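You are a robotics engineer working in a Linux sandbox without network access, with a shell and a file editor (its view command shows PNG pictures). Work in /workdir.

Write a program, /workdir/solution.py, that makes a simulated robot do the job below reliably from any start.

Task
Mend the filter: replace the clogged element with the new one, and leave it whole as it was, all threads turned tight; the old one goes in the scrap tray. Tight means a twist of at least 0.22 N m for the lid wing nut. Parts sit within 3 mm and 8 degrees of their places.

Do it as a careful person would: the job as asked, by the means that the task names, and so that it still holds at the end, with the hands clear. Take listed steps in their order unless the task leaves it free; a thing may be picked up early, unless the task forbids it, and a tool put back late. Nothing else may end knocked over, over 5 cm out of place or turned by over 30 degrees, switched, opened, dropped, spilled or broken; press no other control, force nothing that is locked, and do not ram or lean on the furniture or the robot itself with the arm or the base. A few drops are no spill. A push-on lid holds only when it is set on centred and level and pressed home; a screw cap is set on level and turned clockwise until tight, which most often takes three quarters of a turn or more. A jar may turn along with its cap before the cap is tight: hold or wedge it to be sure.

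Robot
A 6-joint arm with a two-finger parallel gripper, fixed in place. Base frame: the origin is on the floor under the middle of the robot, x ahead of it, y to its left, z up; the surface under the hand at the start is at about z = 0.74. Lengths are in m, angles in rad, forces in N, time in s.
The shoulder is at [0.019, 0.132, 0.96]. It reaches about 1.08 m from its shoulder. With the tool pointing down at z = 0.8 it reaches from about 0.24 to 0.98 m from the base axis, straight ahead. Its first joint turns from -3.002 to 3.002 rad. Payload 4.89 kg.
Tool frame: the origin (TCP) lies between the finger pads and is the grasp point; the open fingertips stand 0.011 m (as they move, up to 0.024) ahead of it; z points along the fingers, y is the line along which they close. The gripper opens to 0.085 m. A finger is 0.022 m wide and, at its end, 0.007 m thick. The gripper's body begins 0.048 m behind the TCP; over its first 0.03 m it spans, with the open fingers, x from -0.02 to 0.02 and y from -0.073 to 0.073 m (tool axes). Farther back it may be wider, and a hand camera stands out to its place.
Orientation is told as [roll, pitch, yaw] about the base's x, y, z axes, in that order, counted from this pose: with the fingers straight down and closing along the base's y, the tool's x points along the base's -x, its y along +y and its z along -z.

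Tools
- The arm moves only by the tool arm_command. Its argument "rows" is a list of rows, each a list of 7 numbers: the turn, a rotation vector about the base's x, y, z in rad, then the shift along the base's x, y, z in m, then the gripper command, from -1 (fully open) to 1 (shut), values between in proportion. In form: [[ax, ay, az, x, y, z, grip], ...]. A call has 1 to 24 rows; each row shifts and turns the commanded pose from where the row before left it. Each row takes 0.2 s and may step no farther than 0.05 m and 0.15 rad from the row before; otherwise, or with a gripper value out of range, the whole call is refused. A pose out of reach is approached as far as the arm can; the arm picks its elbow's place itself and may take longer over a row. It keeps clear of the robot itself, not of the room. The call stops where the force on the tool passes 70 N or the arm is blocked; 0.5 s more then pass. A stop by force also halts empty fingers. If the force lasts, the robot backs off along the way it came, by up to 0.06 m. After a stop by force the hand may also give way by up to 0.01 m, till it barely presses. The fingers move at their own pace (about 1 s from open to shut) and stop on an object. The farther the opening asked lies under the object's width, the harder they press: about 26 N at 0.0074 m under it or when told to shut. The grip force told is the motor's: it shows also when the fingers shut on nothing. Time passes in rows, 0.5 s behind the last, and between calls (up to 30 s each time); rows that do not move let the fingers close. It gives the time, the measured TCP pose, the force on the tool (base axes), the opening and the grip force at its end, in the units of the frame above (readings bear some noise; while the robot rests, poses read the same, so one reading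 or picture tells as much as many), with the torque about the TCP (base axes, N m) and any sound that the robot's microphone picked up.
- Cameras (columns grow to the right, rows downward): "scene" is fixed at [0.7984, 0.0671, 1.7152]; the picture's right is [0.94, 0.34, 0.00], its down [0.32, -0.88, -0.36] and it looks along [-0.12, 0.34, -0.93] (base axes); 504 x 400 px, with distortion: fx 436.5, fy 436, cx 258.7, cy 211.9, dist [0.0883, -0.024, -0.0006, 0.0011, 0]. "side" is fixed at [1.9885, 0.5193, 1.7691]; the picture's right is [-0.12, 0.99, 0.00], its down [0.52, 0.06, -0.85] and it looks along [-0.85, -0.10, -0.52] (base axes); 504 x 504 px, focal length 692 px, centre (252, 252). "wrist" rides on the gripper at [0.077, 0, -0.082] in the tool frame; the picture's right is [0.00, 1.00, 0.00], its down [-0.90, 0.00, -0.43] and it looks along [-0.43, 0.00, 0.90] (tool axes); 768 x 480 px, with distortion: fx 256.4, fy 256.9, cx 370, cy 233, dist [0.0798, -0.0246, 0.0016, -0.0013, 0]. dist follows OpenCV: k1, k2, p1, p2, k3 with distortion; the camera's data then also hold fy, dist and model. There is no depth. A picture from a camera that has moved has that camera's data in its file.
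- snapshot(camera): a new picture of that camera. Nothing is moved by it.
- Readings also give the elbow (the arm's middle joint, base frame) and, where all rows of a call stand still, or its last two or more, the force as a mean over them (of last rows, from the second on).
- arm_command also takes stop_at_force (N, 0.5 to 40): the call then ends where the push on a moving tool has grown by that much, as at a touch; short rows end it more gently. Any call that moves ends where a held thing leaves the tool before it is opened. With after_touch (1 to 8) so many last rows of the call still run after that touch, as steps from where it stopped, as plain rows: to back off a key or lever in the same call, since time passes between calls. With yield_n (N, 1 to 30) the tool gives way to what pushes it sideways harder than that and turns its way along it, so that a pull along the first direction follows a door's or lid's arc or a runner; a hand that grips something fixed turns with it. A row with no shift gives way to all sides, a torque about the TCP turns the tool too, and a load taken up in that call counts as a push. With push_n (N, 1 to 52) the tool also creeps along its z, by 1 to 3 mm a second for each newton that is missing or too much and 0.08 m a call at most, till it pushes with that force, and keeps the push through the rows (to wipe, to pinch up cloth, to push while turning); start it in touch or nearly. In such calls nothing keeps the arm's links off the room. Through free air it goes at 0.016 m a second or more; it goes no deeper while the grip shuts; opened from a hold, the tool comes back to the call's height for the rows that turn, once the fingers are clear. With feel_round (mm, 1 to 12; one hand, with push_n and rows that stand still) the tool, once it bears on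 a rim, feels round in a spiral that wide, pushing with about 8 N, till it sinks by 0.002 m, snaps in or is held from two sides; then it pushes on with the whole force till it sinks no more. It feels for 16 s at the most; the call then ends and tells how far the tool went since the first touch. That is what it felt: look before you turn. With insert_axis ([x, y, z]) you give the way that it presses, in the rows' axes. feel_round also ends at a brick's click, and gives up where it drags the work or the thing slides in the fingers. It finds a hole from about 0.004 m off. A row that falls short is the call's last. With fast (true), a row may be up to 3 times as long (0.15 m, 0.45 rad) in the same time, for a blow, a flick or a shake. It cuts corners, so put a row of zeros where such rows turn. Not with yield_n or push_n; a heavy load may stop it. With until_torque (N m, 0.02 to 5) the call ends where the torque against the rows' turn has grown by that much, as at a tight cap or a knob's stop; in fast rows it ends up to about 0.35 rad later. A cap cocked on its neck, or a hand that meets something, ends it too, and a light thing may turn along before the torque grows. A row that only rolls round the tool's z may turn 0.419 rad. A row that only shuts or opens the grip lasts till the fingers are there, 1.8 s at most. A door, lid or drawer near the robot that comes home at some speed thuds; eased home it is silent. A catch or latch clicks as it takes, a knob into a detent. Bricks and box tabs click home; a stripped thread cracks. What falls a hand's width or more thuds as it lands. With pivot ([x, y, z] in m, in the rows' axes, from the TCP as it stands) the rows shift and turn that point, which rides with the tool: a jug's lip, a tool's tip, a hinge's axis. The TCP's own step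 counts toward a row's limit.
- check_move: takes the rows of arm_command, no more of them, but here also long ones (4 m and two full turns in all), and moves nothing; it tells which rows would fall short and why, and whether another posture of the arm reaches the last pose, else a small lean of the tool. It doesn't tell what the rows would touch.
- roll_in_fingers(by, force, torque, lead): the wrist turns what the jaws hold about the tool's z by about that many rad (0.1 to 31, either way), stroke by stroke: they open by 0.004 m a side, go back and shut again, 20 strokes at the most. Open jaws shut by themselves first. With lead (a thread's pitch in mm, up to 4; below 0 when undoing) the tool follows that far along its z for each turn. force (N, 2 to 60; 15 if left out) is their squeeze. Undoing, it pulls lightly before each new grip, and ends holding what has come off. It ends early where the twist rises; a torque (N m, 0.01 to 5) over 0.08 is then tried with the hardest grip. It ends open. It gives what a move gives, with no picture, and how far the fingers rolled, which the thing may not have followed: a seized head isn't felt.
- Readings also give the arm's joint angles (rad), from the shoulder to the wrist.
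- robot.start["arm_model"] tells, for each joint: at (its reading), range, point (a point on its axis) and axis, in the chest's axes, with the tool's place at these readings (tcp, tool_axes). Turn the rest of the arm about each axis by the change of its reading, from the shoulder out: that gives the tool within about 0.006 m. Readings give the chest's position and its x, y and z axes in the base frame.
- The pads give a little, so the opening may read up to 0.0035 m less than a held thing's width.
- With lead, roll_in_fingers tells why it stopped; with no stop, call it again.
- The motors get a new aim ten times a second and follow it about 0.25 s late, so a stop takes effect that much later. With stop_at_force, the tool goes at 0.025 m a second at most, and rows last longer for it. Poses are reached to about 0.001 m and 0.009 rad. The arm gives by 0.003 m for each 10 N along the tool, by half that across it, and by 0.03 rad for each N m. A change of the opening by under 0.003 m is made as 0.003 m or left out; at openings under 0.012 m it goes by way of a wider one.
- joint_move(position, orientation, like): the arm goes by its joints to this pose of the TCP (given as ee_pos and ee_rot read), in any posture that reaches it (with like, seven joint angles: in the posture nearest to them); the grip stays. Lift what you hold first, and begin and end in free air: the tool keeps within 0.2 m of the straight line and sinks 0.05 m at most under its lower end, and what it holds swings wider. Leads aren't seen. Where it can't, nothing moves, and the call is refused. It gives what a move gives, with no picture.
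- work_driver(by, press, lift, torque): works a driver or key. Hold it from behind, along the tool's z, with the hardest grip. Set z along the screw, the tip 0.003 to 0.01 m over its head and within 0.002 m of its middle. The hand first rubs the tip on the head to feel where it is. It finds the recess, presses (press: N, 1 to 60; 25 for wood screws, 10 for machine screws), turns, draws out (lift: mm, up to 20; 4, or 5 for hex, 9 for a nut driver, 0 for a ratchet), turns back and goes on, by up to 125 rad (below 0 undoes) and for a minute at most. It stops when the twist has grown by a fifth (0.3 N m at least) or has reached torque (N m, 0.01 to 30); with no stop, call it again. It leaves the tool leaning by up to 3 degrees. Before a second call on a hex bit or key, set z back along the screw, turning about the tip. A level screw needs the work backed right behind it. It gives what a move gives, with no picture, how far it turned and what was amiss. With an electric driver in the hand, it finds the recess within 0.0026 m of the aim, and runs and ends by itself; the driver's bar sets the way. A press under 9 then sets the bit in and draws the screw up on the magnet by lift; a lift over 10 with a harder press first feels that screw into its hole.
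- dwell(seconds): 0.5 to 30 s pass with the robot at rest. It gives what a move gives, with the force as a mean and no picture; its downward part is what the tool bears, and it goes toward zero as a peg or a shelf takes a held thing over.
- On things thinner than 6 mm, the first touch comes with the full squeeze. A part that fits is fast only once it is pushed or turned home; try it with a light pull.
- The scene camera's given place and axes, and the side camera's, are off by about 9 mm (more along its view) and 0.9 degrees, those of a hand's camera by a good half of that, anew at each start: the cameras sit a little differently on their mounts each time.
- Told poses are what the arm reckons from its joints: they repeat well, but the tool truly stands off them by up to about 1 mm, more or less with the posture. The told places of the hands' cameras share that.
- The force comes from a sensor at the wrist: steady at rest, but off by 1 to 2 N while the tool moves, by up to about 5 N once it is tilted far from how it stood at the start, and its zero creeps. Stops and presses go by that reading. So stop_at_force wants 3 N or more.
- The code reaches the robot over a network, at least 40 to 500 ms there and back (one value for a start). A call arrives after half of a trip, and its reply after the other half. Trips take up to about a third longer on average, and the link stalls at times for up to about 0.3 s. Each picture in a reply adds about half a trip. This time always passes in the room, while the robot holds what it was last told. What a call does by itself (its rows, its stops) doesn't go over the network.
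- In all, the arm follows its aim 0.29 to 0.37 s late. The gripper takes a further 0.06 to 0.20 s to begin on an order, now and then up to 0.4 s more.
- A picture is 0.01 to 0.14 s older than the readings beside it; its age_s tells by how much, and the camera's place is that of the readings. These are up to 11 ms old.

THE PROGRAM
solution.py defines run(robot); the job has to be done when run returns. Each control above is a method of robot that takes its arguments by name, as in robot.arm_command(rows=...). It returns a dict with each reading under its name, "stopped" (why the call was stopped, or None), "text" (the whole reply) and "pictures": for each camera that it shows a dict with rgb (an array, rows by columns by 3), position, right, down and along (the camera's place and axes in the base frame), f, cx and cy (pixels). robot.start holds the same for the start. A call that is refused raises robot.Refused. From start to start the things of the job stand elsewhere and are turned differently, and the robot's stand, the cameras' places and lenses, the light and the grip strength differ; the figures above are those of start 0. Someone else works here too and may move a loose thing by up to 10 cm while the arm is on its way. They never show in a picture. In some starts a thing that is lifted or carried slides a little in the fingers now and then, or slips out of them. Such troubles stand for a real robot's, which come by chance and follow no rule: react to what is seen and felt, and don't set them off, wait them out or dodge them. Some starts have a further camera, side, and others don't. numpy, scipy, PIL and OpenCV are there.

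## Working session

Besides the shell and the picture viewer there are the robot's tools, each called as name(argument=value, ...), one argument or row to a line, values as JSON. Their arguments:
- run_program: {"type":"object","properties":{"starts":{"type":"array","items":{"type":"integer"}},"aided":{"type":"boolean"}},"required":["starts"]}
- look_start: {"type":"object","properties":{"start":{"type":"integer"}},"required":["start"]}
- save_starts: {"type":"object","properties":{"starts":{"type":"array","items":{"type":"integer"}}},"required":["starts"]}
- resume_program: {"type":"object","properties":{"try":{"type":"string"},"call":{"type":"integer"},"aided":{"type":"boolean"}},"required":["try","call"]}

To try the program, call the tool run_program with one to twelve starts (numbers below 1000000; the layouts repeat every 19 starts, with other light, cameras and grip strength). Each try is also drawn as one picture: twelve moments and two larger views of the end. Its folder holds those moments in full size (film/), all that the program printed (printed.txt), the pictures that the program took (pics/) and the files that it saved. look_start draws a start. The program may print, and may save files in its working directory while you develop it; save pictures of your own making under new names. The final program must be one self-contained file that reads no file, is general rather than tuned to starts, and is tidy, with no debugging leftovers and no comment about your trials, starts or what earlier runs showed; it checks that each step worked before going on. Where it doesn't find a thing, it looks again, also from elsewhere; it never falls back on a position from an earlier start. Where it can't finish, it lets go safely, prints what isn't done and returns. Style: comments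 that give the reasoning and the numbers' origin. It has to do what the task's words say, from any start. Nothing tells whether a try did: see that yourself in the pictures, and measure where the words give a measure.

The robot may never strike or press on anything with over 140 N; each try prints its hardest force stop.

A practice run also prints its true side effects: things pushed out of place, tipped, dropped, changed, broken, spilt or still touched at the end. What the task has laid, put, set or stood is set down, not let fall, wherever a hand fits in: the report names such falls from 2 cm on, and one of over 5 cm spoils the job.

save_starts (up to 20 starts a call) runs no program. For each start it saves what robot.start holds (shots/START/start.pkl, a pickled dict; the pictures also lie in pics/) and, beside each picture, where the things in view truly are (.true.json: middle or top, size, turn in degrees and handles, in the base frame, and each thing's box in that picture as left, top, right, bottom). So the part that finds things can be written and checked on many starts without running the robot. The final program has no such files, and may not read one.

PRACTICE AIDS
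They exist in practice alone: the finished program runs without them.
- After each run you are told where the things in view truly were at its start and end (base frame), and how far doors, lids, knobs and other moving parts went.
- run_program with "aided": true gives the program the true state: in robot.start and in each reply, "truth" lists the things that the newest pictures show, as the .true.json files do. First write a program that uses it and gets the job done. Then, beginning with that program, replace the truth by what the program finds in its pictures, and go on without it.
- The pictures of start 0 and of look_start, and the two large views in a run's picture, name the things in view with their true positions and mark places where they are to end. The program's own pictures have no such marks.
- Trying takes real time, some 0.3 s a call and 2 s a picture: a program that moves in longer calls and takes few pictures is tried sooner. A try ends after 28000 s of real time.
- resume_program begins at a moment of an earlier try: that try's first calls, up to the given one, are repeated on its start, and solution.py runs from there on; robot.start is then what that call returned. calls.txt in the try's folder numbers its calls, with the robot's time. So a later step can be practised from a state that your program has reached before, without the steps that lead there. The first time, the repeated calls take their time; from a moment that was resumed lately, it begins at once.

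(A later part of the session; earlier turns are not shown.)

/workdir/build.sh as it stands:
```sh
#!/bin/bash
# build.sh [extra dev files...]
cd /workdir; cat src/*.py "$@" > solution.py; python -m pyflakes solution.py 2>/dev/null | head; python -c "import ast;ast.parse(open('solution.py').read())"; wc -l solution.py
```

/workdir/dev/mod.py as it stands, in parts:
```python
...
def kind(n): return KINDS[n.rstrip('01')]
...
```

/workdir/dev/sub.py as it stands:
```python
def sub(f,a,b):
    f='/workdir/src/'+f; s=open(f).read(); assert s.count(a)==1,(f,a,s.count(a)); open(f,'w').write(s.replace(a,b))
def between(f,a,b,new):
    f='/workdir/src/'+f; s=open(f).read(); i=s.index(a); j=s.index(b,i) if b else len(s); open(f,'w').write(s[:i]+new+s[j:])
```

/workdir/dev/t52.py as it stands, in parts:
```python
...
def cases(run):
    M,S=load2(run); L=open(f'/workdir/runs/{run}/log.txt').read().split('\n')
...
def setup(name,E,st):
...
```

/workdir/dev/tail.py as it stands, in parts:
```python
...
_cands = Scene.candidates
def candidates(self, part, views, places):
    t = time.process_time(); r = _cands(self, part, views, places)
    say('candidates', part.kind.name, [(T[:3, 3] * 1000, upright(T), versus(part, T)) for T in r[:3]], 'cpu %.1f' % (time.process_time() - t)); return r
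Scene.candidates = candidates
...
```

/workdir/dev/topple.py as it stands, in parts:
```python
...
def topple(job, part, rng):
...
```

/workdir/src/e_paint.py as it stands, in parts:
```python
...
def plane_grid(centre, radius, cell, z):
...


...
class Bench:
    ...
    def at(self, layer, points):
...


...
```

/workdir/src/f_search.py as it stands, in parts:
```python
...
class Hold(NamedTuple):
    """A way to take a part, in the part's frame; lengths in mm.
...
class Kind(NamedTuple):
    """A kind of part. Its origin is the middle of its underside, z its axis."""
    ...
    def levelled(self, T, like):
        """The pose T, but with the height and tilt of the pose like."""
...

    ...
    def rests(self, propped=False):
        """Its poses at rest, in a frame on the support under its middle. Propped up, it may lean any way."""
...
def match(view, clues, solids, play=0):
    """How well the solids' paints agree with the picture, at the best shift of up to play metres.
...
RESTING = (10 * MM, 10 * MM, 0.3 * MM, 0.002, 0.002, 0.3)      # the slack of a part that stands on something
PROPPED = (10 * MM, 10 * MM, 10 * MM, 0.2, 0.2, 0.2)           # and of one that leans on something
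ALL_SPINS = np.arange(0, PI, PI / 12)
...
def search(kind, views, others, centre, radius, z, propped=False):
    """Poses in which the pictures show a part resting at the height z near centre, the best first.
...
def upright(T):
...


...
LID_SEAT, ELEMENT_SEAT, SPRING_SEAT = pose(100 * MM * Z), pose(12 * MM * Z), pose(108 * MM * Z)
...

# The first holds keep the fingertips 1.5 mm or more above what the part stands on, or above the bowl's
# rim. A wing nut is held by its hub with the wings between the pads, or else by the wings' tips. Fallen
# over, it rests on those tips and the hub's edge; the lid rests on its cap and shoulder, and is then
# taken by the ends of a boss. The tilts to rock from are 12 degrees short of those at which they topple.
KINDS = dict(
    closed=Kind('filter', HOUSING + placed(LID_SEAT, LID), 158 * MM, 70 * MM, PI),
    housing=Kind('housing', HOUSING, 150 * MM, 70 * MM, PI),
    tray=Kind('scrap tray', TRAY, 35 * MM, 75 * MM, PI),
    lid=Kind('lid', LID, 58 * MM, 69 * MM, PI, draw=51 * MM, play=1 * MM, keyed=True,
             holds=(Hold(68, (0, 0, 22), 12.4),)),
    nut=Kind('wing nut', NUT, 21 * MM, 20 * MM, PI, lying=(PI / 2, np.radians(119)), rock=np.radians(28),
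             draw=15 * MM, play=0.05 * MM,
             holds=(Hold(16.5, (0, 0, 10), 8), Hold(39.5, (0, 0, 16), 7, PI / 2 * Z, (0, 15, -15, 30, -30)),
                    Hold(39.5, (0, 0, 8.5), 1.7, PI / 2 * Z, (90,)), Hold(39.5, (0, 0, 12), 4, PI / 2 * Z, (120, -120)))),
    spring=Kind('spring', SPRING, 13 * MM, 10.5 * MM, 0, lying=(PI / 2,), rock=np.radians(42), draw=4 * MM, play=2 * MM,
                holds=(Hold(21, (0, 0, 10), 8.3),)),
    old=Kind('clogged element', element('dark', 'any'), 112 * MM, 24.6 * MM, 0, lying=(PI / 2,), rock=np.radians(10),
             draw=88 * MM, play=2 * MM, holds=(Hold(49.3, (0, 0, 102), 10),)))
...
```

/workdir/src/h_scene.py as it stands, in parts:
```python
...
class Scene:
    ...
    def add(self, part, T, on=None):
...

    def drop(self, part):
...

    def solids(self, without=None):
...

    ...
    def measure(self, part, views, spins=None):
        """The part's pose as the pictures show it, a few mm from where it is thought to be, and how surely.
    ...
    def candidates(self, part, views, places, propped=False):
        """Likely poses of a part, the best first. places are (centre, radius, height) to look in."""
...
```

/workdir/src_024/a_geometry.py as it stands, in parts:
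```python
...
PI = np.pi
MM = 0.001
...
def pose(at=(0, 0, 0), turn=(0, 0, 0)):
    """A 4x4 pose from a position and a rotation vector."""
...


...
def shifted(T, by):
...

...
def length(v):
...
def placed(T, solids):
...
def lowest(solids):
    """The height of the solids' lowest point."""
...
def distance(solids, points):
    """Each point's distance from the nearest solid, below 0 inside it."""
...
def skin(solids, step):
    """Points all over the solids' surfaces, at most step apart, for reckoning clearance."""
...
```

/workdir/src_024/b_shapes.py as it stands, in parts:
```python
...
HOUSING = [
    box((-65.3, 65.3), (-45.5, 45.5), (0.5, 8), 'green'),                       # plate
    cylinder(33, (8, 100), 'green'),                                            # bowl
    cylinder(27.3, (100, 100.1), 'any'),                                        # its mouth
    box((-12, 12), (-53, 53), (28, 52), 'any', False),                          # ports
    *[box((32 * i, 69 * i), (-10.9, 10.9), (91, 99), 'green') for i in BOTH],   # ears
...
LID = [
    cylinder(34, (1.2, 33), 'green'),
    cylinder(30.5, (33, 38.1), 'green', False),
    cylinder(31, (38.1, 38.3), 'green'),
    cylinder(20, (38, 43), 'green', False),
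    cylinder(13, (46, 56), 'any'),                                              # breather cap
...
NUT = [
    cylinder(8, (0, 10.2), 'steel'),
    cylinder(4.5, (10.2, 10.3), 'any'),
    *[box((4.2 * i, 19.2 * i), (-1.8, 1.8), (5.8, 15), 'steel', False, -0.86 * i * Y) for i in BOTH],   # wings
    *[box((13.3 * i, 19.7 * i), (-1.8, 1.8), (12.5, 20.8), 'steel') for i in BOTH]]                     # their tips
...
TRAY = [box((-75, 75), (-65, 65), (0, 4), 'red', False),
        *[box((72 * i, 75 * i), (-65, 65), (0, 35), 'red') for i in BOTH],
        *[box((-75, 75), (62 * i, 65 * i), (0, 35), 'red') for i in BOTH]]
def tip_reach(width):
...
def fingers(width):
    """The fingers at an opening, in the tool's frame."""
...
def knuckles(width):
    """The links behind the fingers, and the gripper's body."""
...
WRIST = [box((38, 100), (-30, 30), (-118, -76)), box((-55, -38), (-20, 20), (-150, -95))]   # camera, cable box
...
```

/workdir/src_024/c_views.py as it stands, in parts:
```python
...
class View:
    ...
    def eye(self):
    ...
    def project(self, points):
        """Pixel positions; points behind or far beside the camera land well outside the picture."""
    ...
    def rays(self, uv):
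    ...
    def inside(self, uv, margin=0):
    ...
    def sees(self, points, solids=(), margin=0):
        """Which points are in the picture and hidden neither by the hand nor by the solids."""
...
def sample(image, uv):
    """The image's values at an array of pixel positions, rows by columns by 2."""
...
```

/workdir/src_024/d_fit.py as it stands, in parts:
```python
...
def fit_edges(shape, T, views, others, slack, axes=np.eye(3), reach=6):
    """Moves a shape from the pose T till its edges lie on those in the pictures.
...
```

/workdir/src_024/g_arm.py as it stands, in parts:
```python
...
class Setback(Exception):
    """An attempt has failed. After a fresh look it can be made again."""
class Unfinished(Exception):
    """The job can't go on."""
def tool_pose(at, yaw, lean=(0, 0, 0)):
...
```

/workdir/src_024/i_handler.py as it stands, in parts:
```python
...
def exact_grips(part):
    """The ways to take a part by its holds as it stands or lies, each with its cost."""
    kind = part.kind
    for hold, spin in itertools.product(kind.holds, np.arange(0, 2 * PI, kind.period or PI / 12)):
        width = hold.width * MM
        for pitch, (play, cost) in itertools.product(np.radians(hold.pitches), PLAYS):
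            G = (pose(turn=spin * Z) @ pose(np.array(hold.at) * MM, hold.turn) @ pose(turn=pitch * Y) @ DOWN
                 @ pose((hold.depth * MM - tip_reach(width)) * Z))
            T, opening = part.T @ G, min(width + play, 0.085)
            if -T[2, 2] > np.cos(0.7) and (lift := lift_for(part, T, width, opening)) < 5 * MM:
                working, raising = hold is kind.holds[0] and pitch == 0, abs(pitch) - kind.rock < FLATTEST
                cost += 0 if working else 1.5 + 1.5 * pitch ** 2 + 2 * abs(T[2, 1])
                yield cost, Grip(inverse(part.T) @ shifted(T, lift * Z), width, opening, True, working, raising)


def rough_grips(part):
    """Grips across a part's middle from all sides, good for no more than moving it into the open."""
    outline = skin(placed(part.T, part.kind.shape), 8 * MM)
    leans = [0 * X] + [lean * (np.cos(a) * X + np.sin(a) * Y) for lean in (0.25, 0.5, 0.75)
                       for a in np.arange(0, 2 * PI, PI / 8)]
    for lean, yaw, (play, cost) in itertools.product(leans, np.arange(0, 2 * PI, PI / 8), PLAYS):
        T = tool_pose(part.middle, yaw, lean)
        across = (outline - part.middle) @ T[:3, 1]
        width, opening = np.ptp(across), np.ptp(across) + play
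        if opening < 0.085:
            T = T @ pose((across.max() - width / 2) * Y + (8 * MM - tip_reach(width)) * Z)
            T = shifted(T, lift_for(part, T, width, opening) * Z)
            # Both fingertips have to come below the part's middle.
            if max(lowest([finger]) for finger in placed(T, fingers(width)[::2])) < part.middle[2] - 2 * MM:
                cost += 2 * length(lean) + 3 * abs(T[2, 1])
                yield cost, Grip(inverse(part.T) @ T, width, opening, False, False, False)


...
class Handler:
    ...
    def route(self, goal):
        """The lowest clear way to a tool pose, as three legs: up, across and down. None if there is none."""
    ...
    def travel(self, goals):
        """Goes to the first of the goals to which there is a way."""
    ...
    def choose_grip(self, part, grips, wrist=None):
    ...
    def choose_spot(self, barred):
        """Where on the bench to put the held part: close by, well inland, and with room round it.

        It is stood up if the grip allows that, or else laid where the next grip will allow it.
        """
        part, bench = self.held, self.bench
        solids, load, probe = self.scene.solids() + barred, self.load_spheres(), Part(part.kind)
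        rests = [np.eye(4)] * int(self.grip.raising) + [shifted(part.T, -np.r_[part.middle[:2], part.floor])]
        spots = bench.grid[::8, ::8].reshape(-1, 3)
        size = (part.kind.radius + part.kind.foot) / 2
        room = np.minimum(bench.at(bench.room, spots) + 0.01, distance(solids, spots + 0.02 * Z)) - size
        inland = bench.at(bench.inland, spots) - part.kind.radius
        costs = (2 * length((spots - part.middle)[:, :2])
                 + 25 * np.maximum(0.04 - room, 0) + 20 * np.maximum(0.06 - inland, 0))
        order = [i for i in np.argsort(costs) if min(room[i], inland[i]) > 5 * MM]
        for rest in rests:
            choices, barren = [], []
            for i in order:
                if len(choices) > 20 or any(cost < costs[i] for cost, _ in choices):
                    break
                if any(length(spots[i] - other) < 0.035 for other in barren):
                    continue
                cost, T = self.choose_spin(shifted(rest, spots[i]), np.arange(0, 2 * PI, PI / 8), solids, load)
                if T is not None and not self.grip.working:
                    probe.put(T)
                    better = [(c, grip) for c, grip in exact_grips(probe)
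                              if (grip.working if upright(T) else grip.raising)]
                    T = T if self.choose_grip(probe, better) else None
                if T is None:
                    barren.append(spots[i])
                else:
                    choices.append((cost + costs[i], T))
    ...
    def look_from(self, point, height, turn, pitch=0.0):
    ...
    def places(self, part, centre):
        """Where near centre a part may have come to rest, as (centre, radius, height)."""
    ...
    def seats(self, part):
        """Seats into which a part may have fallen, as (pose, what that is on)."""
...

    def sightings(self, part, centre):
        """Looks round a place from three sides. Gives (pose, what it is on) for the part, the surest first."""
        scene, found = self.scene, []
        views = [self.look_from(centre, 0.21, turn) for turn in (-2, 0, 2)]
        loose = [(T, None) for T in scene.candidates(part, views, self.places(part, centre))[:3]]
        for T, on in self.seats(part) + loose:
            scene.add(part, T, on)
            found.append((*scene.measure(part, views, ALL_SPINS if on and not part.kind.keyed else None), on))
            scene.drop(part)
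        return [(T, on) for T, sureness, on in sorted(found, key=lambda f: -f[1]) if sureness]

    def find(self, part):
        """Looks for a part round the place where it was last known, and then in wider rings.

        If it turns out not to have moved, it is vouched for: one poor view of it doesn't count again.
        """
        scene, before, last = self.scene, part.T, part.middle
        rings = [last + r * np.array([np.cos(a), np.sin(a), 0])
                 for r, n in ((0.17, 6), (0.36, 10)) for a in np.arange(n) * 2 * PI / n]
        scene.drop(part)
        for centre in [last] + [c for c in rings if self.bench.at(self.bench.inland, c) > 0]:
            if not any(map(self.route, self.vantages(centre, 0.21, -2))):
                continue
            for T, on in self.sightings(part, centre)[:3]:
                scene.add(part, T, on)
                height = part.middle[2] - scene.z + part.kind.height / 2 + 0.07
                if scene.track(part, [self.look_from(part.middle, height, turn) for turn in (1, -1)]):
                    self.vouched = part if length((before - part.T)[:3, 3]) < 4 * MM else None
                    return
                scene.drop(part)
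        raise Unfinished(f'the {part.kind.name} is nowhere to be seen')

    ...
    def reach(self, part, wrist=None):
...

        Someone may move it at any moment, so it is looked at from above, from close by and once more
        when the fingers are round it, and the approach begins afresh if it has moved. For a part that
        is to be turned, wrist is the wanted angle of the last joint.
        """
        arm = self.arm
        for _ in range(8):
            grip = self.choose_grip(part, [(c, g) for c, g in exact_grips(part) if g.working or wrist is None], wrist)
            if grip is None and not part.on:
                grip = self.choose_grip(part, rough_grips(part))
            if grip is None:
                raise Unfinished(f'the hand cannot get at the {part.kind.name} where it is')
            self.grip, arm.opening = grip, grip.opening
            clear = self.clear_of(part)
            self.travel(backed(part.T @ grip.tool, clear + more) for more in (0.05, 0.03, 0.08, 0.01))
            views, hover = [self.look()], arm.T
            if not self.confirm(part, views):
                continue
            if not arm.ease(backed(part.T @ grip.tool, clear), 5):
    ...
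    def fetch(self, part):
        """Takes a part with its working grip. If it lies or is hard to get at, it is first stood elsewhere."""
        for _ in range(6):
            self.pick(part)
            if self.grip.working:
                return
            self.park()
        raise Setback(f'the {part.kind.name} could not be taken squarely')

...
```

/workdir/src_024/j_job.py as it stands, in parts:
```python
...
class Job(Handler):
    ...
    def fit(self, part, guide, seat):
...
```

View /tmp/a.png

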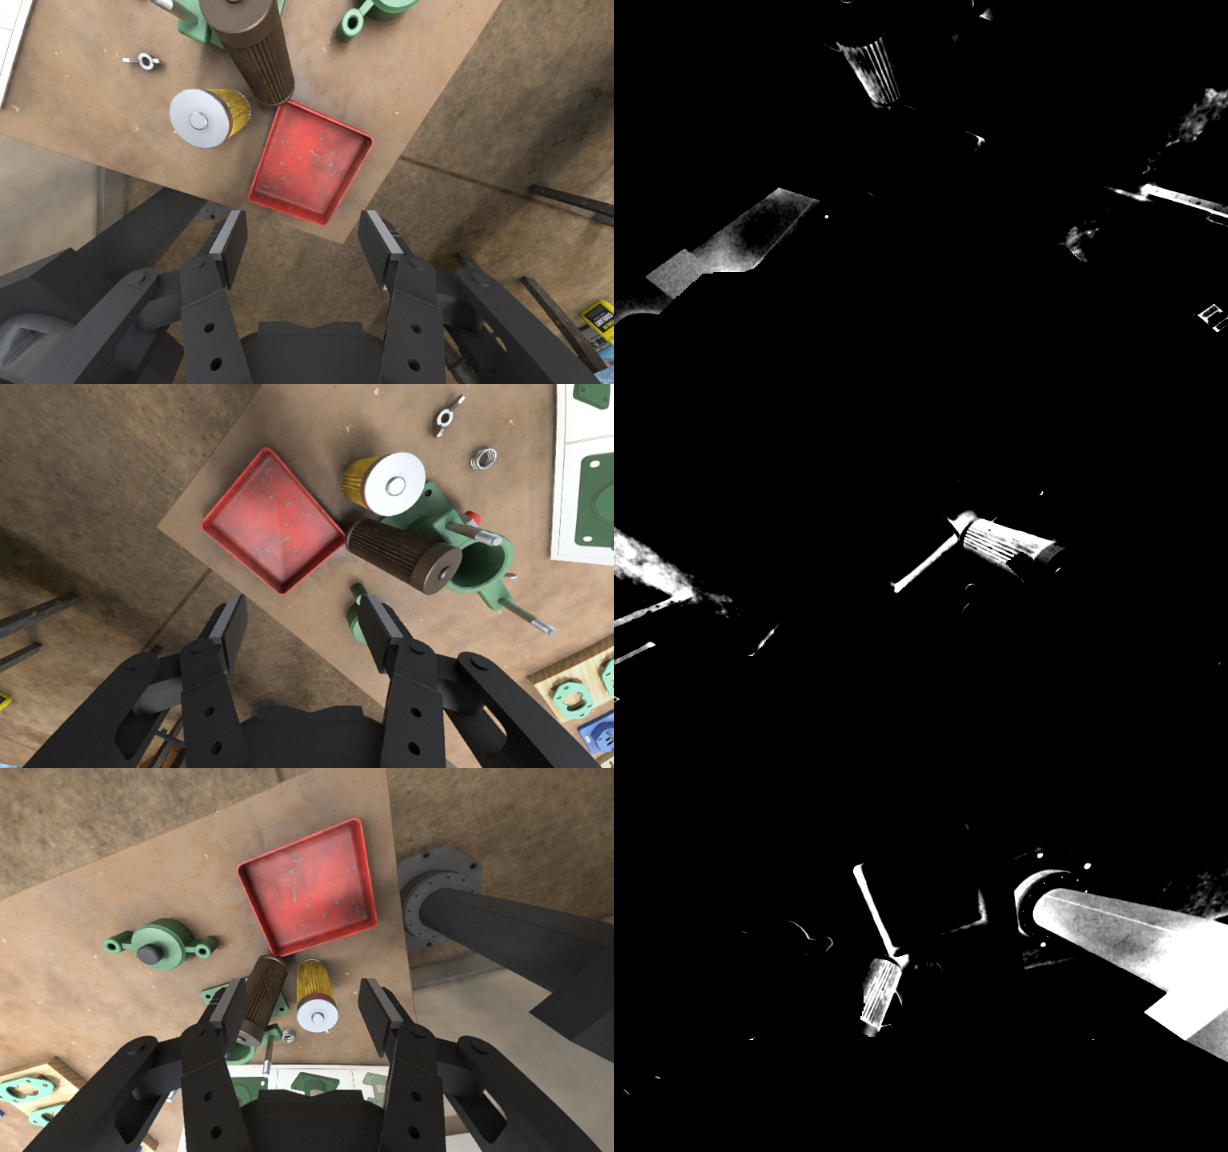

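```bash
cd /workdir/dev && cat > e2.py <<'E'
from sub import *
F='f_search.py'
between(F,"    guesses = []\n    for seed, paint in seeds:","def upright(T)",'''
    def judge(T):
        good = [k for k, view in enumerate(views) if view.sees(kind.middle(T)[None], others, 10)[0]]
        scores = [match(views[k], clues[k][0], placed(T, kind.shape), size / 8)[0] for k in good]
        return sum(scores) / max(len(good), 1), [views[k] for k in good]

    found, slack = [], PROPPED if propped else RESTING
    for seed, paint in seeds:
        # The picture that shows the spot most plainly proposes two poses for each tilt.
        patch = plane_grid(seed, kind.radius / 2, kind.radius / 8, seed[2])
        plain = [(view.inside(view.project(patch)) * sample(maps[paint], view.project(patch))).mean()
                 * view.inside(view.project(seed), 40) / length(view.eye - seed) ** 0.5
                 for view, (maps, _) in zip(views, clues)]
        view, maps, tries = views[np.argmax(plain)], clues[np.argmax(plain)][0], {}
        for rest in kind.rests(propped):
            T = pose((*seed[:2], z)) @ rest
            score, shift = match(view, maps, placed(T, kind.shape), size)
            middle = kind.middle(T)
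            ray = view.rays(view.project(middle) + shift)[0]
            T = shifted(T, view.eye + ray * (middle[2] - view.eye[2]) / ray[2] - middle)
            tries.setdefault(round(T[2, 2], 2), []).append((score, T))
        guesses = [(*judge(T), T) for alike in tries.values()
                   for score, T in sorted(alike, key=lambda t: -t[0])[:2] if score > 0.1]
        for score, good, T in sorted(guesses, key=lambda guess: -guess[0])[:4]:
            if score > 0.05:
                # Glare can hide some of the paint and so put the guess off; a wider fit makes up for that.
                fits = [fit_edges(kind.shape, U, good, others, slack)
                        for U in (T, fit_edges(kind.shape, T, good, others, slack, reach=14)[0])]
                fitted, support = max(fits, key=lambda fit: fit[1])
                found.append((fitted if propped else kind.levelled(fitted, T), judge(fitted)[0], support))
    return sorted(found, key=lambda f: -f[1] - f[2])


''')
E
python e2.py; timeout 560 python t52.py 024_start1001 024_start1003 022_start1002 022_start1003 022_start1005 022_start1006 022_start1008
```

```text
024_start1001 261 clogged element [0.617, 0.253, 0.817] tilt 29 yaw 40.0
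    False cpu 3 []
    True cpu 8 ['[-135.1  -196.17    6.54] tilt 150 yaw -101 s 0.00', '[-147.14 -199.36  -15.43] tilt 147 yaw -103 s 0.00', '[-143.66 -200.45  -12.34] tilt 34 yaw 76 s 0.00']
024_start1003 391 wing nut [0.67, 0.316, 0.748] tilt 90 yaw -30.0
    False cpu 2 ['[0.9  0.26 0.  ] tilt 90 yaw -30 s 0.44']
    True cpu 6 ['[ 1.95 -2.89  3.95] tilt 70 yaw -35 s 0.42', '[-1.67 -2.05  0.02] tilt 130 yaw -22 s 0.43']
024_start1003 424 wing nut [0.717, 0.303, 0.748] tilt 90 yaw 15.0
    False cpu 2 ['[ 1.11 -0.21  0.  ] tilt 90 yaw 17 s 0.48', '[-0.45  3.08 -1.15] tilt 119 yaw 14 s 0.36']
    True cpu 6 ['[ 0.04  1.69 -1.82] tilt 106 yaw 11 s 0.48', '[ 1.24 -1.49 -0.35] tilt 71 yaw 13 s 0.41', '[ 0.79 -0.61 -3.34] tilt 140 yaw 3 s 0.44']
022_start1002 349 wing nut [0.751, 0.373, 0.747] tilt 119 yaw -113.0
    False cpu 2 ['[-0.42  0.01 -0.15] tilt 119 yaw 67 s 0.35', '[-3.03  0.31  1.  ] tilt 90 yaw 68 s 0.00']
    True cpu 5 ['[-1.08 -0.    1.99] tilt 120 yaw 67 s 0.38']
022_start1003 166 lid [0.756, 0.176, 0.768] tilt 134 yaw 84.0
    False cpu 1 []
    True cpu 6 ['[ 1.42 -0.45  1.12] tilt 135 yaw -96 s 0.64', '[16.58  2.37 15.27] tilt 48 yaw 84 s 0.40', '[14.11  5.01 25.67] tilt 44 yaw 86 s 0.00']
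022_start1006 176 wing nut [0.51, 0.202, 0.747] tilt 119 yaw -110.0
    False cpu 2 ['[-0.18 -0.47 -0.15] tilt 119 yaw -109 s 0.42', '[-2.87  0.51  1.  ] tilt 90 yaw -101 s 0.35']
    True cpu 10 ['[ 0.04  0.04 -1.98] tilt 118 yaw -110 s 0.43', '[-2.6  -0.7  10.98] tilt 72 yaw -108 s 0.00']
022_start1008 87 wing nut [0.627, 0.258, 0.75] tilt 158 yaw -139.0
    False cpu 3 ['[-1.51  2.9   8.5 ] tilt 0 yaw 33 s 0.46', '[1.15 0.42 4.85] tilt 119 yaw 50 s 0.31']
    True cpu 6 ['[0.7  0.79 0.27] tilt 160 yaw 40 s 0.60', '[-1.49  3.15  0.48] tilt 178 yaw 33 s 0.59', '[1.32 4.52 0.61] tilt 162 yaw 35 s 0.52']
```

```bash
cd /workdir/dev && cat > t53.py <<'E'
from t52 import *
for n,name,E,st in cases('024_start1001'):
    if n==261: break
j,part,t,V=setup(name,E,st); print(t)
kind=part.kind; others=j.scene.solids(); c=E[0]['tool'][:3,3]
for u in (0,.03):
  for T,col,s in search(kind,V[:3],others,c,.17,.74+u,True): print(u,(kind.middle(T)-t['centre'])*1000,'%.0f'%np.degrees(np.arccos(T[2,2])),'%.2f %.2f'%(col,s),'%.1f'%(1000*distance(others, skin(placed(T, kind.shape), 0.01)).min()))
E
python t53.py
```

```text
{'name': 'clogged element', 'centre': [0.617, 0.253, 0.817], 'size': [0.05, 0.049, 0.112], 'yaw': 40.0, 'tilt': 29, 'foot_top_z': [0.751, 0.883]}
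0 [-147.23 -199.29  -15.43] 147 0.72 0.26 46.9
0 [-143.81 -200.16  -12.34] 34 0.72 0.26 46.5
0 [-145.4  -183.77   -9.46] 35 0.72 0.22 39.0
0 [ 11.22  39.79 -17.93] 147 0.72 0.15 -30.6
0 [10.97 36.53 -8.78] 30 0.70 0.16 -31.2
0 [-149.78 -184.59  -14.73] 144 0.65 0.18 38.9
0 [ -0.55  -7.45 -17.76] 172 0.46 0.23 -3.5
0 [ -0.79  -9.59 -13.47] 169 0.46 0.23 -0.9
0 [ -0.35  13.54 -47.55] 78 0.34 0.24 -26.6
0 [ -5.12 -23.69 -42.83] 58 0.41 0.15 -2.9
0 [  2.68  12.32 -21.19] 177 0.37 0.17 -3.7
0 [ -4.56 -11.98 -54.1 ] 117 0.39 0.16 -4.4
0 [ 56.79 -99.91  -3.47] 155 0.30 0.15 -1.5
0 [  60.3  -101.89   -3.33] 28 0.24 0.13 -1.1
0 [  67.79 -100.93  -15.45] 28 0.21 0.15 -1.4
0 [  61.87 -102.8    -6.59] 152 0.22 0.14 -1.2
0 [-131.15 -171.74   -5.03] 31 0.25 0.08 24.9
0 [-127.43 -177.63  -23.82] 62 0.22 0.11 10.1
0 [-126.27 -185.46  -32.45] 69 0.18 0.11 0.4
0 [-126.01 -174.38  -55.13] 94 0.11 0.16 -1.3
0.03 [-134.98 -196.3     6.54] 150 0.77 0.45 45.2
0.03 [-134.69 -196.35    7.94] 151 0.76 0.43 45.1
0.03 [-135.91 -178.64    9.06] 142 0.61 0.19 41.9
0.03 [-130.66 -196.48   13.67] 30 0.38 0.40 45.0
0.03 [-129.02 -196.46   13.3 ] 32 0.37 0.40 44.7
0.03 [ -5.7  -12.34  -1.65] 168 0.43 0.29 1.4
0.03 [ -5.2  -12.75  -0.39] 168 0.44 0.28 1.5
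0.03 [ -5.99 -17.69   5.94] 174 0.42 0.28 -1.2
0.03 [ -5.93 -17.75   5.26] 174 0.42 0.27 -1.1
0.03 [-155.56 -196.47  -28.63] 97 0.48 0.16 17.2
0.03 [-14.26  -1.28 -38.3 ] 106 0.37 0.25 -16.5
0.03 [-155.85 -196.33  -20.48] 103 0.44 0.17 15.8
0.03 [ 1.17  1.81 19.24] 27 0.41 0.18 -8.6
0.03 [ 1.49  3.24 16.24] 153 0.40 0.18 -8.3
0.03 [-11.26 -34.42  -1.49] 60 0.40 0.16 8.0
0.03 [-137.21 -191.75    7.98] 176 0.38 0.17 26.1
0.03 [-16.42 -62.98  -0.73] 62 0.32 0.13 2.3
0.03 [-18.75 -66.05   5.05] 57 0.30 0.13 0.5
0.03 [ 47.26 -98.47  20.98] 28 0.18 0.14 2.2
0.03 [ 51.84 -95.78  13.43] 150 0.16 0.13 -0.1
0.03 [-146.54  -87.57    0.58] 122 0.14 0.12 11.7
0.03 [-257.15 -123.61    2.33] 65 0.16 0.09 114.8
0.03 [-253.05 -117.45   -4.39] 64 0.11 0.12 102.0
0.03 [-147.05  -93.29   13.57] 108 0.05 0.14 15.0
```

```bash
cd /workdir/dev && sed -i 's/for u in (0,.03):/for u in (0.012,.018,.024):/' t53.py && python t53.py | awk '{gsub(/[][]/," "); if (($2*$2+$3*$3)<900) print}'
```

```text
{'name': 'clogged element', 'centre':  0.617, 0.253, 0.817 , 'size':  0.05, 0.049, 0.112 , 'yaw': 40.0, 'tilt': 29, 'foot_top_z':  0.751, 0.883 }
0.012   -1.07 -11.13  -9.74  165 0.46 0.29 -1.2
0.012   -1.27 -12.55  -6.88  168 0.45 0.29 -1.0
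0.012   2.2   9.29 -6.73  178 0.39 0.18 5.0
0.012   2.37 10.51 -6.65  177 0.38 0.17 2.9
0.012    4.67  25.14 -16.86  27 0.38 0.17 -24.7
0.012    4.39  23.28 -21.54  156 0.36 0.16 -21.0
0.012   -2.46 -17.45 -13.63  34 0.35 0.15 0.7
0.018   -1.54  -8.7  -13.6   161 0.46 0.27 -0.3
0.018   -3.32 -12.26  -6.56  168 0.45 0.29 -1.4
0.018   -3.3  -12.26  -6.44  168 0.45 0.29 -1.5
0.018   -2.03  -9.66 -14.23  163 0.46 0.27 -0.6
0.018  -16.32  -1.97 -11.19  53 0.36 0.29 -10.6
0.018   -3.25 -22.03   1.22  33 0.41 0.15 11.8
0.018   3.4  16.81 -3.77  27 0.39 0.15 -23.5
0.024   -6.59 -13.32  -0.61  169 0.44 0.29 -0.4
0.024   -6.4  -13.25  -1.19  168 0.44 0.29 -0.4
0.024  -1.29 -3.96  0.57  165 0.44 0.23 0.0
0.024  -0.92 -2.33 -0.    168 0.45 0.19 3.4
0.024   0.74 -0.83 12.18  30 0.43 0.18 -8.0
0.024   2.72 12.03 -1.91  149 0.41 0.18 -19.5
0.024   -4.07 -23.95   3.08  34 0.41 0.13 13.1
```

```bash
cd /workdir/dev && cat > e3.py <<'E'
from sub import *
H='i_handler.py'
between(H,"    def sightings(self, part, centre):","    def find(self, part):",'''    def sightings(self, part, centre):
        """Looks round a place from three sides, and yields (pose, what it is on) for the part.

        The surest come first, and those in which it leans on something only after all others.
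        """
        scene, bench = self.scene, self.bench
        views = [self.look_from(centre, 0.21, turn) for turn in (-2, 0, 2)]
        for propped in (False, True):
            # Beside the bench there are shadows and fittings enough to resemble a part in some pose.
            loose = [(T, None) for T in scene.candidates(part, views, self.places(part, centre), propped)
                     if not propped or bench.at(bench.inland, T[:3, 3]) > 0]
            found = []
            for T, on in ([] if propped else self.seats(part)) + loose[:3]:
                scene.add(part, T, on)
                found.append((*scene.measure(part, views, ALL_SPINS if on and not part.kind.keyed else None), on))
                scene.drop(part)
            yield from [(T, on) for T, sureness, on in sorted(found, key=lambda f: -f[1]) if sureness][:3]

''')
sub(H,"self.sightings(part, centre)[:3]:","self.sightings(part, centre):")
sub(H,'''def rough_grips(part):
    """Grips across a part's middle from all sides, good for no more than moving it into the open."""''','''def rough_grips(part, aside):
    """Grips across a part from all sides, so far beside its middle; good only for moving it into the open."""''')
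sub(H,"T = T @ pose((across.max() - width / 2) * Y + (8 * MM - tip_reach(width)) * Z)","T = T @ pose((aside, across.max() - width / 2, 8 * MM - tip_reach(width)))")
sub(H,'''            if grip is None and not part.on:
                grip = self.choose_grip(part, rough_grips(part))
''','''            for aside in () if part.on else (0, 5 * MM, -5 * MM):
                grip = grip or self.choose_grip(part, rough_grips(part, aside))
''')
sub(H,"cost += 0 if working else 1.5 + 1.5 * pitch ** 2 + 2 * abs(T[2, 1])","cost += 0 if working else 1.5 + 1.5 * pitch ** 2 + 2 * abs(T[2, 1]) + 100 * lift")
sub(H,'''        It is stood up if the grip allows that, or else laid where the next grip will allow it.
''','''        It is stood up if the grip allows that, or else laid where the next grip will allow it. If it was
        found leaning on something, there may be no such place; then it is left to settle anywhere.
''')
sub(H,'''        rests = [np.eye(4)] * int(self.grip.raising) + [shifted(part.T, -np.r_[part.middle[:2], part.floor])]
''','''        as_held = shifted(part.T, -np.r_[part.middle[:2], part.floor])
        ways = [(np.eye(4), not self.grip.working)] * int(self.grip.raising) + [(as_held, True), (as_held, False)]
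''')
sub(H,"        for rest in rests:\n","        for rest, regrip in ways:\n")
sub(H,"if T is not None and not self.grip.working:","if T is not None and regrip:")
sub(H,"raise Setback(f'the {part.kind.name} could not be taken squarely')","raise Unfinished(f'the {part.kind.name} could not be stood up and taken squarely')")
F='f_search.py'
between(F,"# The first holds keep","    spring=Kind",'''# The first holds keep the fingertips 1.5 mm or more above what the part stands on, or above the bowl's
# rim. A wing nut is held by its hub with the wings between the pads, or else by the wings' tips. Fallen
# over, it rests on the side of its hub, or on the hub's edge and those tips, which leaves the fingers
# less depth. The tilts to rock from are 12 degrees short of those at which the parts topple.
BY_TIPS = PI / 2 * Z
KINDS = dict(
    closed=Kind('filter', HOUSING + placed(LID_SEAT, LID), 158 * MM, 70 * MM, PI),
    housing=Kind('housing', HOUSING, 150 * MM, 70 * MM, PI),
    tray=Kind('scrap tray', TRAY, 35 * MM, 75 * MM, PI),
    lid=Kind('lid', LID, 58 * MM, 69 * MM, PI, draw=51 * MM, play=1 * MM, keyed=True,
             holds=(Hold(68, (0, 0, 22), 12.4),)),
    nut=Kind('wing nut', NUT, 21 * MM, 20 * MM, PI, lying=(PI / 2, np.radians(119)), rock=np.radians(28),
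             draw=15 * MM, play=0.05 * MM,
             holds=(Hold(16.5, (0, 0, 10), 8), Hold(39.5, (0, 0, 16), 7, BY_TIPS, (0, 15, -15, 30, -30)),
                    Hold(39.5, (0, 0, 12), 5.5, BY_TIPS, (90,)), Hold(39.5, (0, 0, 8.5), 1.7, BY_TIPS, (90,)),
                    Hold(39.5, (0, 0, 12), 4, BY_TIPS, (120, -120)))),
''')
E
python e3.py; cat t46.py | head -50; cat topple.py
```

```text
from new import *
import time
class Fake:
    def __init__(s,start): s.start=start
def job_of(run,k):
    D,S=load2(run); b,model,ch=pickle.load(open(f'/workdir/runs/{run}/bench.pkl','rb'))
    j=scene2(S[min(k,len(S)-1)]); j.bench=Bench.__new__(Bench); vars(j.bench).update(b)
    st=dict(arm_model=model,width=0.085,ee_pos=[0.5,0.3,1.0],ee_rot=[0,0,0],**ch); st['joint angles']=model['at']; j.arm=Arm(Fake(st)); return j
if __name__=='__main__':
  rng=np.random.default_rng(0); R={}; pts=[]
  for run in sys.argv[1:]:
    j=job_of(run,4); H=j.housing.T
    for name in('nut0','spring','new'):
        p=j.names[name]; T0=p.T; j.scene.drop(p)
        for i in range(14):
            while True:
                rests=p.kind.rests(); up=i<5; T=rests[0] if up else rests[-1]
                T=pose(H[:3,3]+[*rng.normal(0,0.1,2),0],rng.uniform(0,7)*Z)@T
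                if distance(j.scene.solids(),skin(placed(T,p.kind.shape),0.005)).min()>0 and j.bench.at(j.bench.inland,T[:3,3])>0.01: break
            j.scene.add(p,T); g=j.choose_grip(p,exact_grips(p)); t=time.time(); g=g or j.choose_grip(p,rough_grips(p)); R.setdefault((name,up),[]).append((g is not None,g is not None and g.exact,g is not None and g.raising,time.time()-t))
            if g is None: print(run,name,up,carry(inverse(H),p.middle)[:2]*1000,'r %.2f'%length(p.middle[:2]),'axis',(inverse(H)@T)[:2,2])
            j.scene.drop(p)
        j.scene.add(p,T0)
  for k,v in R.items(): print(k,len(v),np.mean(v,0))
  j=job_of('022_start1033',20); j.scene.add(j.new,pose((0.809,0.525,0.74),np.radians(-171)*Z)@j.new.kind.rests()[1])


# ============================================================================= development: topple parts and stand them up again
def topple(job, part, rng):
    arm = job.arm
    job.fetch(part)
    for _ in range(200):
        spot = job.housing.T[:3, 3] + [*rng.uniform(-0.22, 0.22, 2), 0]
        if job.bench.at(job.bench.inland, spot) < 0.09 or distance(job.scene.solids(), spot + 0.02 * Z) < 0.07 or job.bench.at(job.bench.room, spot) < 0.05: continue
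        T = pose(spot, rng.uniform(0, 7) * Z) @ pose(turn=(1.05 if part.kind.height < 0.05 else 0.6) * Y)
        T = shifted(T, Z * (job.scene.z + 0.012 - lowest(placed(T, part.kind.shape))))
        tool = T @ inverse(part.local) if part in job.nuts else tool_pose(spot, rng.uniform(0, 7)) @ pose(turn=-(1.05 if part.kind.height < 0.05 else 0.6) * Y)
        if part in job.nuts: tool = tool_pose(spot, rng.uniform(0, 7)) @ pose(turn=1.0 * X)
        tool = shifted(tool, Z * (job.scene.z + 0.008 - min(lowest(placed(tool @ part.local, part.kind.shape)), lowest(placed(tool, fingers(0.06) + knuckles(0.06))))))
        if job.route(tool): break
    job.travel([tool]); say('TOPPLE', part.kind.name)
    arm.grip(0.06 if part.kind.height < 0.05 else 0.085); arm.go(backed(arm.T, 0.06)); arm.held_width = 0
    job.recover()
    say('FOUND', part.kind.name, versus(part))
def stand(job, part):
    job.fetch(part); job.park(); say('STOOD', part.kind.name, versus(part))
def cycle(job, part, rng):
    try:
        topple(job, part, rng); job.attempt(lambda: stand(job, part))
    except (Unfinished, Setback) as e:
        say('CYCLE FAILED', part.kind.name, e); job.dead.append(part); job.withdraw()
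        if job.held: job.park()
        if part not in job.scene.parts: job.scene.add(part, pose((3, 3, 0.74)))
def test_steps(job):
    rng = np.random.default_rng(int(np.asarray(DEV.start['pictures']['wrist']['rgb']).sum())); job.dead = []
    order = [job.nuts[0], job.spring, job.new, job.nuts[1], job.nuts[0], job.spring, job.new, job.nuts[1]]
    return _steps(job)[:5] + [('cycle', lambda p=p: p in job.dead or cycle(job, p, rng)) for p in order]
_steps = Job.steps
Job.steps = test_steps
```

```bash
cd /workdir && python - <<'E'
s=open('dev/topple.py').read()
i=s.index("    for _ in range(200):"); j=s.index("    job.travel([tool])")
s=s[:i]+'''    for _ in range(600):
        spot = job.housing.T[:3, 3] + [*rng.uniform(-0.22, 0.22, 2), 0]
        if job.bench.at(job.bench.inland, spot) < 0.09 or distance(job.scene.solids(), spot + 0.02 * Z) < 0.03: continue
        small = part.kind.height < 0.05
        tool = tool_pose(spot, rng.uniform(0, 7)) @ pose(turn=rng.choice([-1, 1]) * (rng.uniform(0.95, 1.1) * X if part in job.nuts else (1.1 if small else 0.6) * Y))
        tool = shifted(tool, Z * (job.scene.z + 0.008 - min(lowest(placed(tool @ part.local, part.kind.shape)), lowest(placed(tool, fingers(0.06) + knuckles(0.06) + WRIST)))))
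        if lowest(placed(tool @ part.local, part.kind.shape)) < job.scene.z + 0.035 and job.route(tool): break
    else: raise Setback('harness found no spot')
'''+s[j:]
open('dev/topple.py','w').write(s)
E
sed -i "s/def candidates(self, part, views, places):/def candidates(self, part, views, places, propped=False):/; s/r = _cands(self, part, views, places)/r = _cands(self, part, views, places, propped)/; s/say('candidates', part.kind.name,/say('candidates', 'PROPPED' * propped, part.kind.name,/; s/(T\[:3, 3\] \* 1000, upright(T), versus(part, T))/(T[:3, 3] * 1000, '%.0f' % np.degrees(np.arccos(min(T[2, 2], 1))), versus(part, T))/" dev/tail.py; ./build.sh dev/tail.py dev/topple.py
```

```text
1880 solution.py
```

run_program(
  starts=[1012,1013,1014,1015,1016,1017],
  aided=true,
)

```text
start 1012: the program ran to its end; ended at 459 s after 211 calls; force stops 0; side effects: none; picture: runs/025_start1012/film.png
truly, at the start (base frame, m): new element middle [0.815, 0.541, 0.796], turned 50.0 degrees; filter lid middle [0.659, 0.362, 0.869], turned 45.0 degrees; lid wing nut middle [0.618, 0.321, 0.886], turned 45.0 degrees; lid wing nut middle [0.7, 0.403, 0.886], turned 45.0 degrees; scrap top [0.645, 0.15, 0.744], turned 45.0 degrees; scrap tray middle [0.645, 0.15, 0.757], turned 45.0 degrees
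truly, at the end (base frame, m): new element middle [0.815, 0.541, 0.796], turned 50.0 degrees; filter spring middle [0.739, 0.482, 0.746], turned 23.0 degrees; filter lid middle [0.799, 0.302, 0.769], turned 23.0 degrees; lid wing nut middle [0.538, 0.282, 0.75], turned -124.0 degrees; lid wing nut middle [0.823, 0.473, 0.75], turned -175.0 degrees; clogged element middle [0.659, 0.362, 0.808], turned 45.0 degrees; scrap top [0.645, 0.15, 0.744], turned 45.0 degrees; filter housing middle [0.657, 0.364, 0.815], turned 45.0 degrees; scrap tray middle [0.645, 0.15, 0.757], turned 45.0 degrees; return filter leaflet middle [0.505, 0.474, 0.873], turned 46.0 degrees; pump gasket middle [0.974, 0.723, 0.768], turned 45.0 degrees; pump gasket middle [0.911, 0.786, 0.768], turned 45.0 degrees; pump parts board middle [0.88, 0.817, 0.753], turned 45.0 degrees
The filter is mended.
The hand could not be cleared: there is no clear way for the arm.

start 1013: the program ran to its end; ended at 1719 s after 848 calls; force stops 0; side effects: none; picture: runs/025_start1013/film.png
truly, at the start (base frame, m): new element middle [0.691, 0.247, 0.796], turned 44.0 degrees; filter lid middle [0.588, 0.291, 0.869], turned 45.0 degrees; lid wing nut middle [0.547, 0.25, 0.886], turned 45.0 degrees; lid wing nut middle [0.629, 0.332, 0.886], turned 45.0 degrees; scrap top [0.574, 0.079, 0.744], turned 45.0 degrees; filter housing middle [0.586, 0.293, 0.815], turned 45.0 degrees; scrap tray middle [0.574, 0.079, 0.757], turned 45.0 degrees; return filter leaflet middle [0.509, 0.489, 0.873], turned 51.0 degrees
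truly, at the end (base frame, m): new element middle [0.729, 0.491, 0.796], turned 153.0 degrees; filter spring middle [0.729, 0.15, 0.75], turned -21.0 degrees; filter lid middle [0.77, 0.351, 0.769], turned 0.0 degrees; lid wing nut middle [0.447, 0.132, 0.75], turned 68.0 degrees; lid wing nut middle [0.648, 0.192, 0.75], turned -90.0 degrees; clogged element middle [0.588, 0.291, 0.808], turned 45.0 degrees; scrap top [0.574, 0.079, 0.744], turned 45.0 degrees; scrap tray middle [0.574, 0.079, 0.757], turned 45.0 degrees; filter housing middle [0.586, 0.293, 0.815], turned 45.0 degrees; return filter leaflet middle [0.509, 0.491, 0.873], turned 51.0 degrees
Stopped, because the arm fell short of a pose. Not done: cycle.
The hand could not be cleared: the arm fell short of a pose.

start 1014: the program ran to its end; ended at 1151 s after 634 calls; force stops 0; side effects: none; picture: runs/025_start1014/film.png
truly, at the start (base frame, m): new element middle [0.621, 0.489, 0.796], turned -14.0 degrees; filter lid middle [0.518, 0.362, 0.869], turned 45.0 degrees; lid wing nut middle [0.477, 0.321, 0.886], turned 45.0 degrees; lid wing nut middle [0.559, 0.403, 0.886], turned 45.0 degrees; scrap top [0.503, 0.15, 0.744], turned 45.0 degrees; filter housing middle [0.515, 0.364, 0.815], turned 45.0 degrees; scrap tray middle [0.503, 0.15, 0.757], turned 45.0 degrees; return filter leaflet middle [0.298, 0.544, 0.873], turned 29.0 degrees
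truly, at the end (base frame, m): new element middle [0.298, 0.362, 0.796], turned 13.0 degrees; filter spring middle [0.444, 0.37, 0.751], turned -6.0 degrees; filter lid middle [0.718, 0.422, 0.769], turned 22.0 degrees; lid wing nut middle [0.558, 0.502, 0.75], turned -23.0 degrees; lid wing nut middle [0.378, 0.202, 0.75], turned 135.0 degrees; clogged element middle [0.518, 0.362, 0.808], turned 44.0 degrees; scrap top [0.503, 0.15, 0.744], turned 45.0 degrees; filter housing middle [0.516, 0.364, 0.815], turned 44.0 degrees; return filter leaflet middle [0.297, 0.546, 0.873], turned 29.0 degrees; pump gasket middle [0.832, 0.723, 0.768], turned 45.0 degrees; pump gasket middle [0.77, 0.786, 0.768], turned 45.0 degrees
The filter is mended.

start 1015: the program ran to its end; ended at 1188 s after 555 calls; force stops 0; side effects: none; picture: runs/025_start1015/film.png
truly, at the start (base frame, m): new element middle [0.751, 0.396, 0.796], turned 137.0 degrees; filter lid middle [0.518, 0.362, 0.869], turned 45.0 degrees; lid wing nut middle [0.477, 0.321, 0.886], turned 45.0 degrees; lid wing nut middle [0.559, 0.403, 0.886], turned 45.0 degrees; scrap top [0.503, 0.15, 0.744], turned 45.0 degrees; scrap tray middle [0.503, 0.15, 0.757], turned 45.0 degrees; filter housing middle [0.515, 0.364, 0.815], turned 45.0 degrees
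truly, at the end (base frame, m): new element middle [0.678, 0.542, 0.796], turned -152.0 degrees; filter spring middle [0.312, 0.317, 0.75], turned -163.0 degrees; filter lid middle [0.638, 0.283, 0.769], turned 22.0 degrees; lid wing nut middle [0.433, 0.309, 0.75], turned -96.0 degrees; lid wing nut middle [0.588, 0.491, 0.75], turned -62.0 degrees; clogged element middle [0.517, 0.362, 0.808], turned 45.0 degrees; scrap top [0.503, 0.15, 0.744], turned 45.0 degrees; filter housing middle [0.515, 0.364, 0.815], turned 45.0 degrees; scrap tray middle [0.503, 0.15, 0.757], turned 45.0 degrees; return filter leaflet middle [0.343, 0.548, 0.873], turned 42.0 degrees
Stopped, because the arm fell short of a pose. Not done: cycle; cycle; cycle; cycle; cycle.
The hand could not be cleared: the arm fell short of a pose.

start 1016: the program ran to its end; ended at 1287 s after 626 calls; force stops 0; side effects: none; picture: runs/025_start1016/film.png
truly, at the start (base frame, m): new element middle [0.606, 0.436, 0.796], turned -157.0 degrees; filter lid middle [0.482, 0.327, 0.869], turned 45.0 degrees; lid wing nut middle [0.441, 0.286, 0.886], turned 45.0 degrees; lid wing nut middle [0.523, 0.368, 0.886], turned 45.0 degrees; scrap top [0.468, 0.115, 0.744], turned 45.0 degrees; scrap tray middle [0.468, 0.115, 0.757], turned 45.0 degrees; filter housing middle [0.48, 0.329, 0.815], turned 45.0 degrees
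truly, at the end (base frame, m): new element middle [0.282, 0.306, 0.796], turned -32.0 degrees; filter spring middle [0.601, 0.265, 0.75], turned 124.0 degrees; filter lid middle [0.702, 0.367, 0.769], turned 22.0 degrees; lid wing nut middle [0.626, 0.251, 0.75], turned 96.0 degrees; lid wing nut middle [0.282, 0.227, 0.75], turned -180.0 degrees; clogged element middle [0.482, 0.327, 0.808], turned 45.0 degrees; scrap top [0.468, 0.115, 0.744], turned 45.0 degrees; filter housing middle [0.48, 0.329, 0.815], turned 45.0 degrees; scrap tray middle [0.468, 0.115, 0.757], turned 45.0 degrees; pump gasket middle [0.797, 0.688, 0.768], turned 45.0 degrees; return filter leaflet middle [0.296, 0.524, 0.873], turned 28.0 degrees
The filter is mended.
The hand could not be cleared: there is no clear way for the arm.

start 1017: the program ran to its end; ended at 1440 s after 768 calls; force stops 0; side effects: none; picture: runs/025_start1017/film.png
truly, at the start (base frame, m): new element middle [0.822, 0.444, 0.796], turned -141.0 degrees; filter lid middle [0.659, 0.291, 0.869], turned 45.0 degrees; lid wing nut middle [0.618, 0.25, 0.886], turned 45.0 degrees; lid wing nut middle [0.7, 0.332, 0.886], turned 45.0 degrees; scrap top [0.645, 0.079, 0.744], turned 45.0 degrees; scrap tray middle [0.645, 0.079, 0.757], turned 45.0 degrees; filter housing middle [0.657, 0.294, 0.815], turned 45.0 degrees
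truly, at the end (base frame, m): new element middle [0.539, 0.352, 0.796], turned -69.0 degrees; filter spring middle [0.497, 0.307, 0.75], turned 131.0 degrees; filter lid middle [0.799, 0.231, 0.769], turned 23.0 degrees; lid wing nut middle [0.82, 0.371, 0.75], turned 158.0 degrees; lid wing nut middle [0.539, 0.211, 0.75], turned -22.0 degrees; clogged element middle [0.659, 0.292, 0.808], turned 45.0 degrees; scrap top [0.645, 0.079, 0.744], turned 45.0 degrees; filter housing middle [0.657, 0.294, 0.815], turned 45.0 degrees; return filter leaflet middle [0.427, 0.485, 0.873], turned 48.0 degrees; scrap tray middle [0.645, 0.079, 0.757], turned 45.0 degrees
Stopped, because the arm fell short of a pose. Not done: cycle; cycle; cycle.
The hand could not be cleared: the arm fell short of a pose.
```

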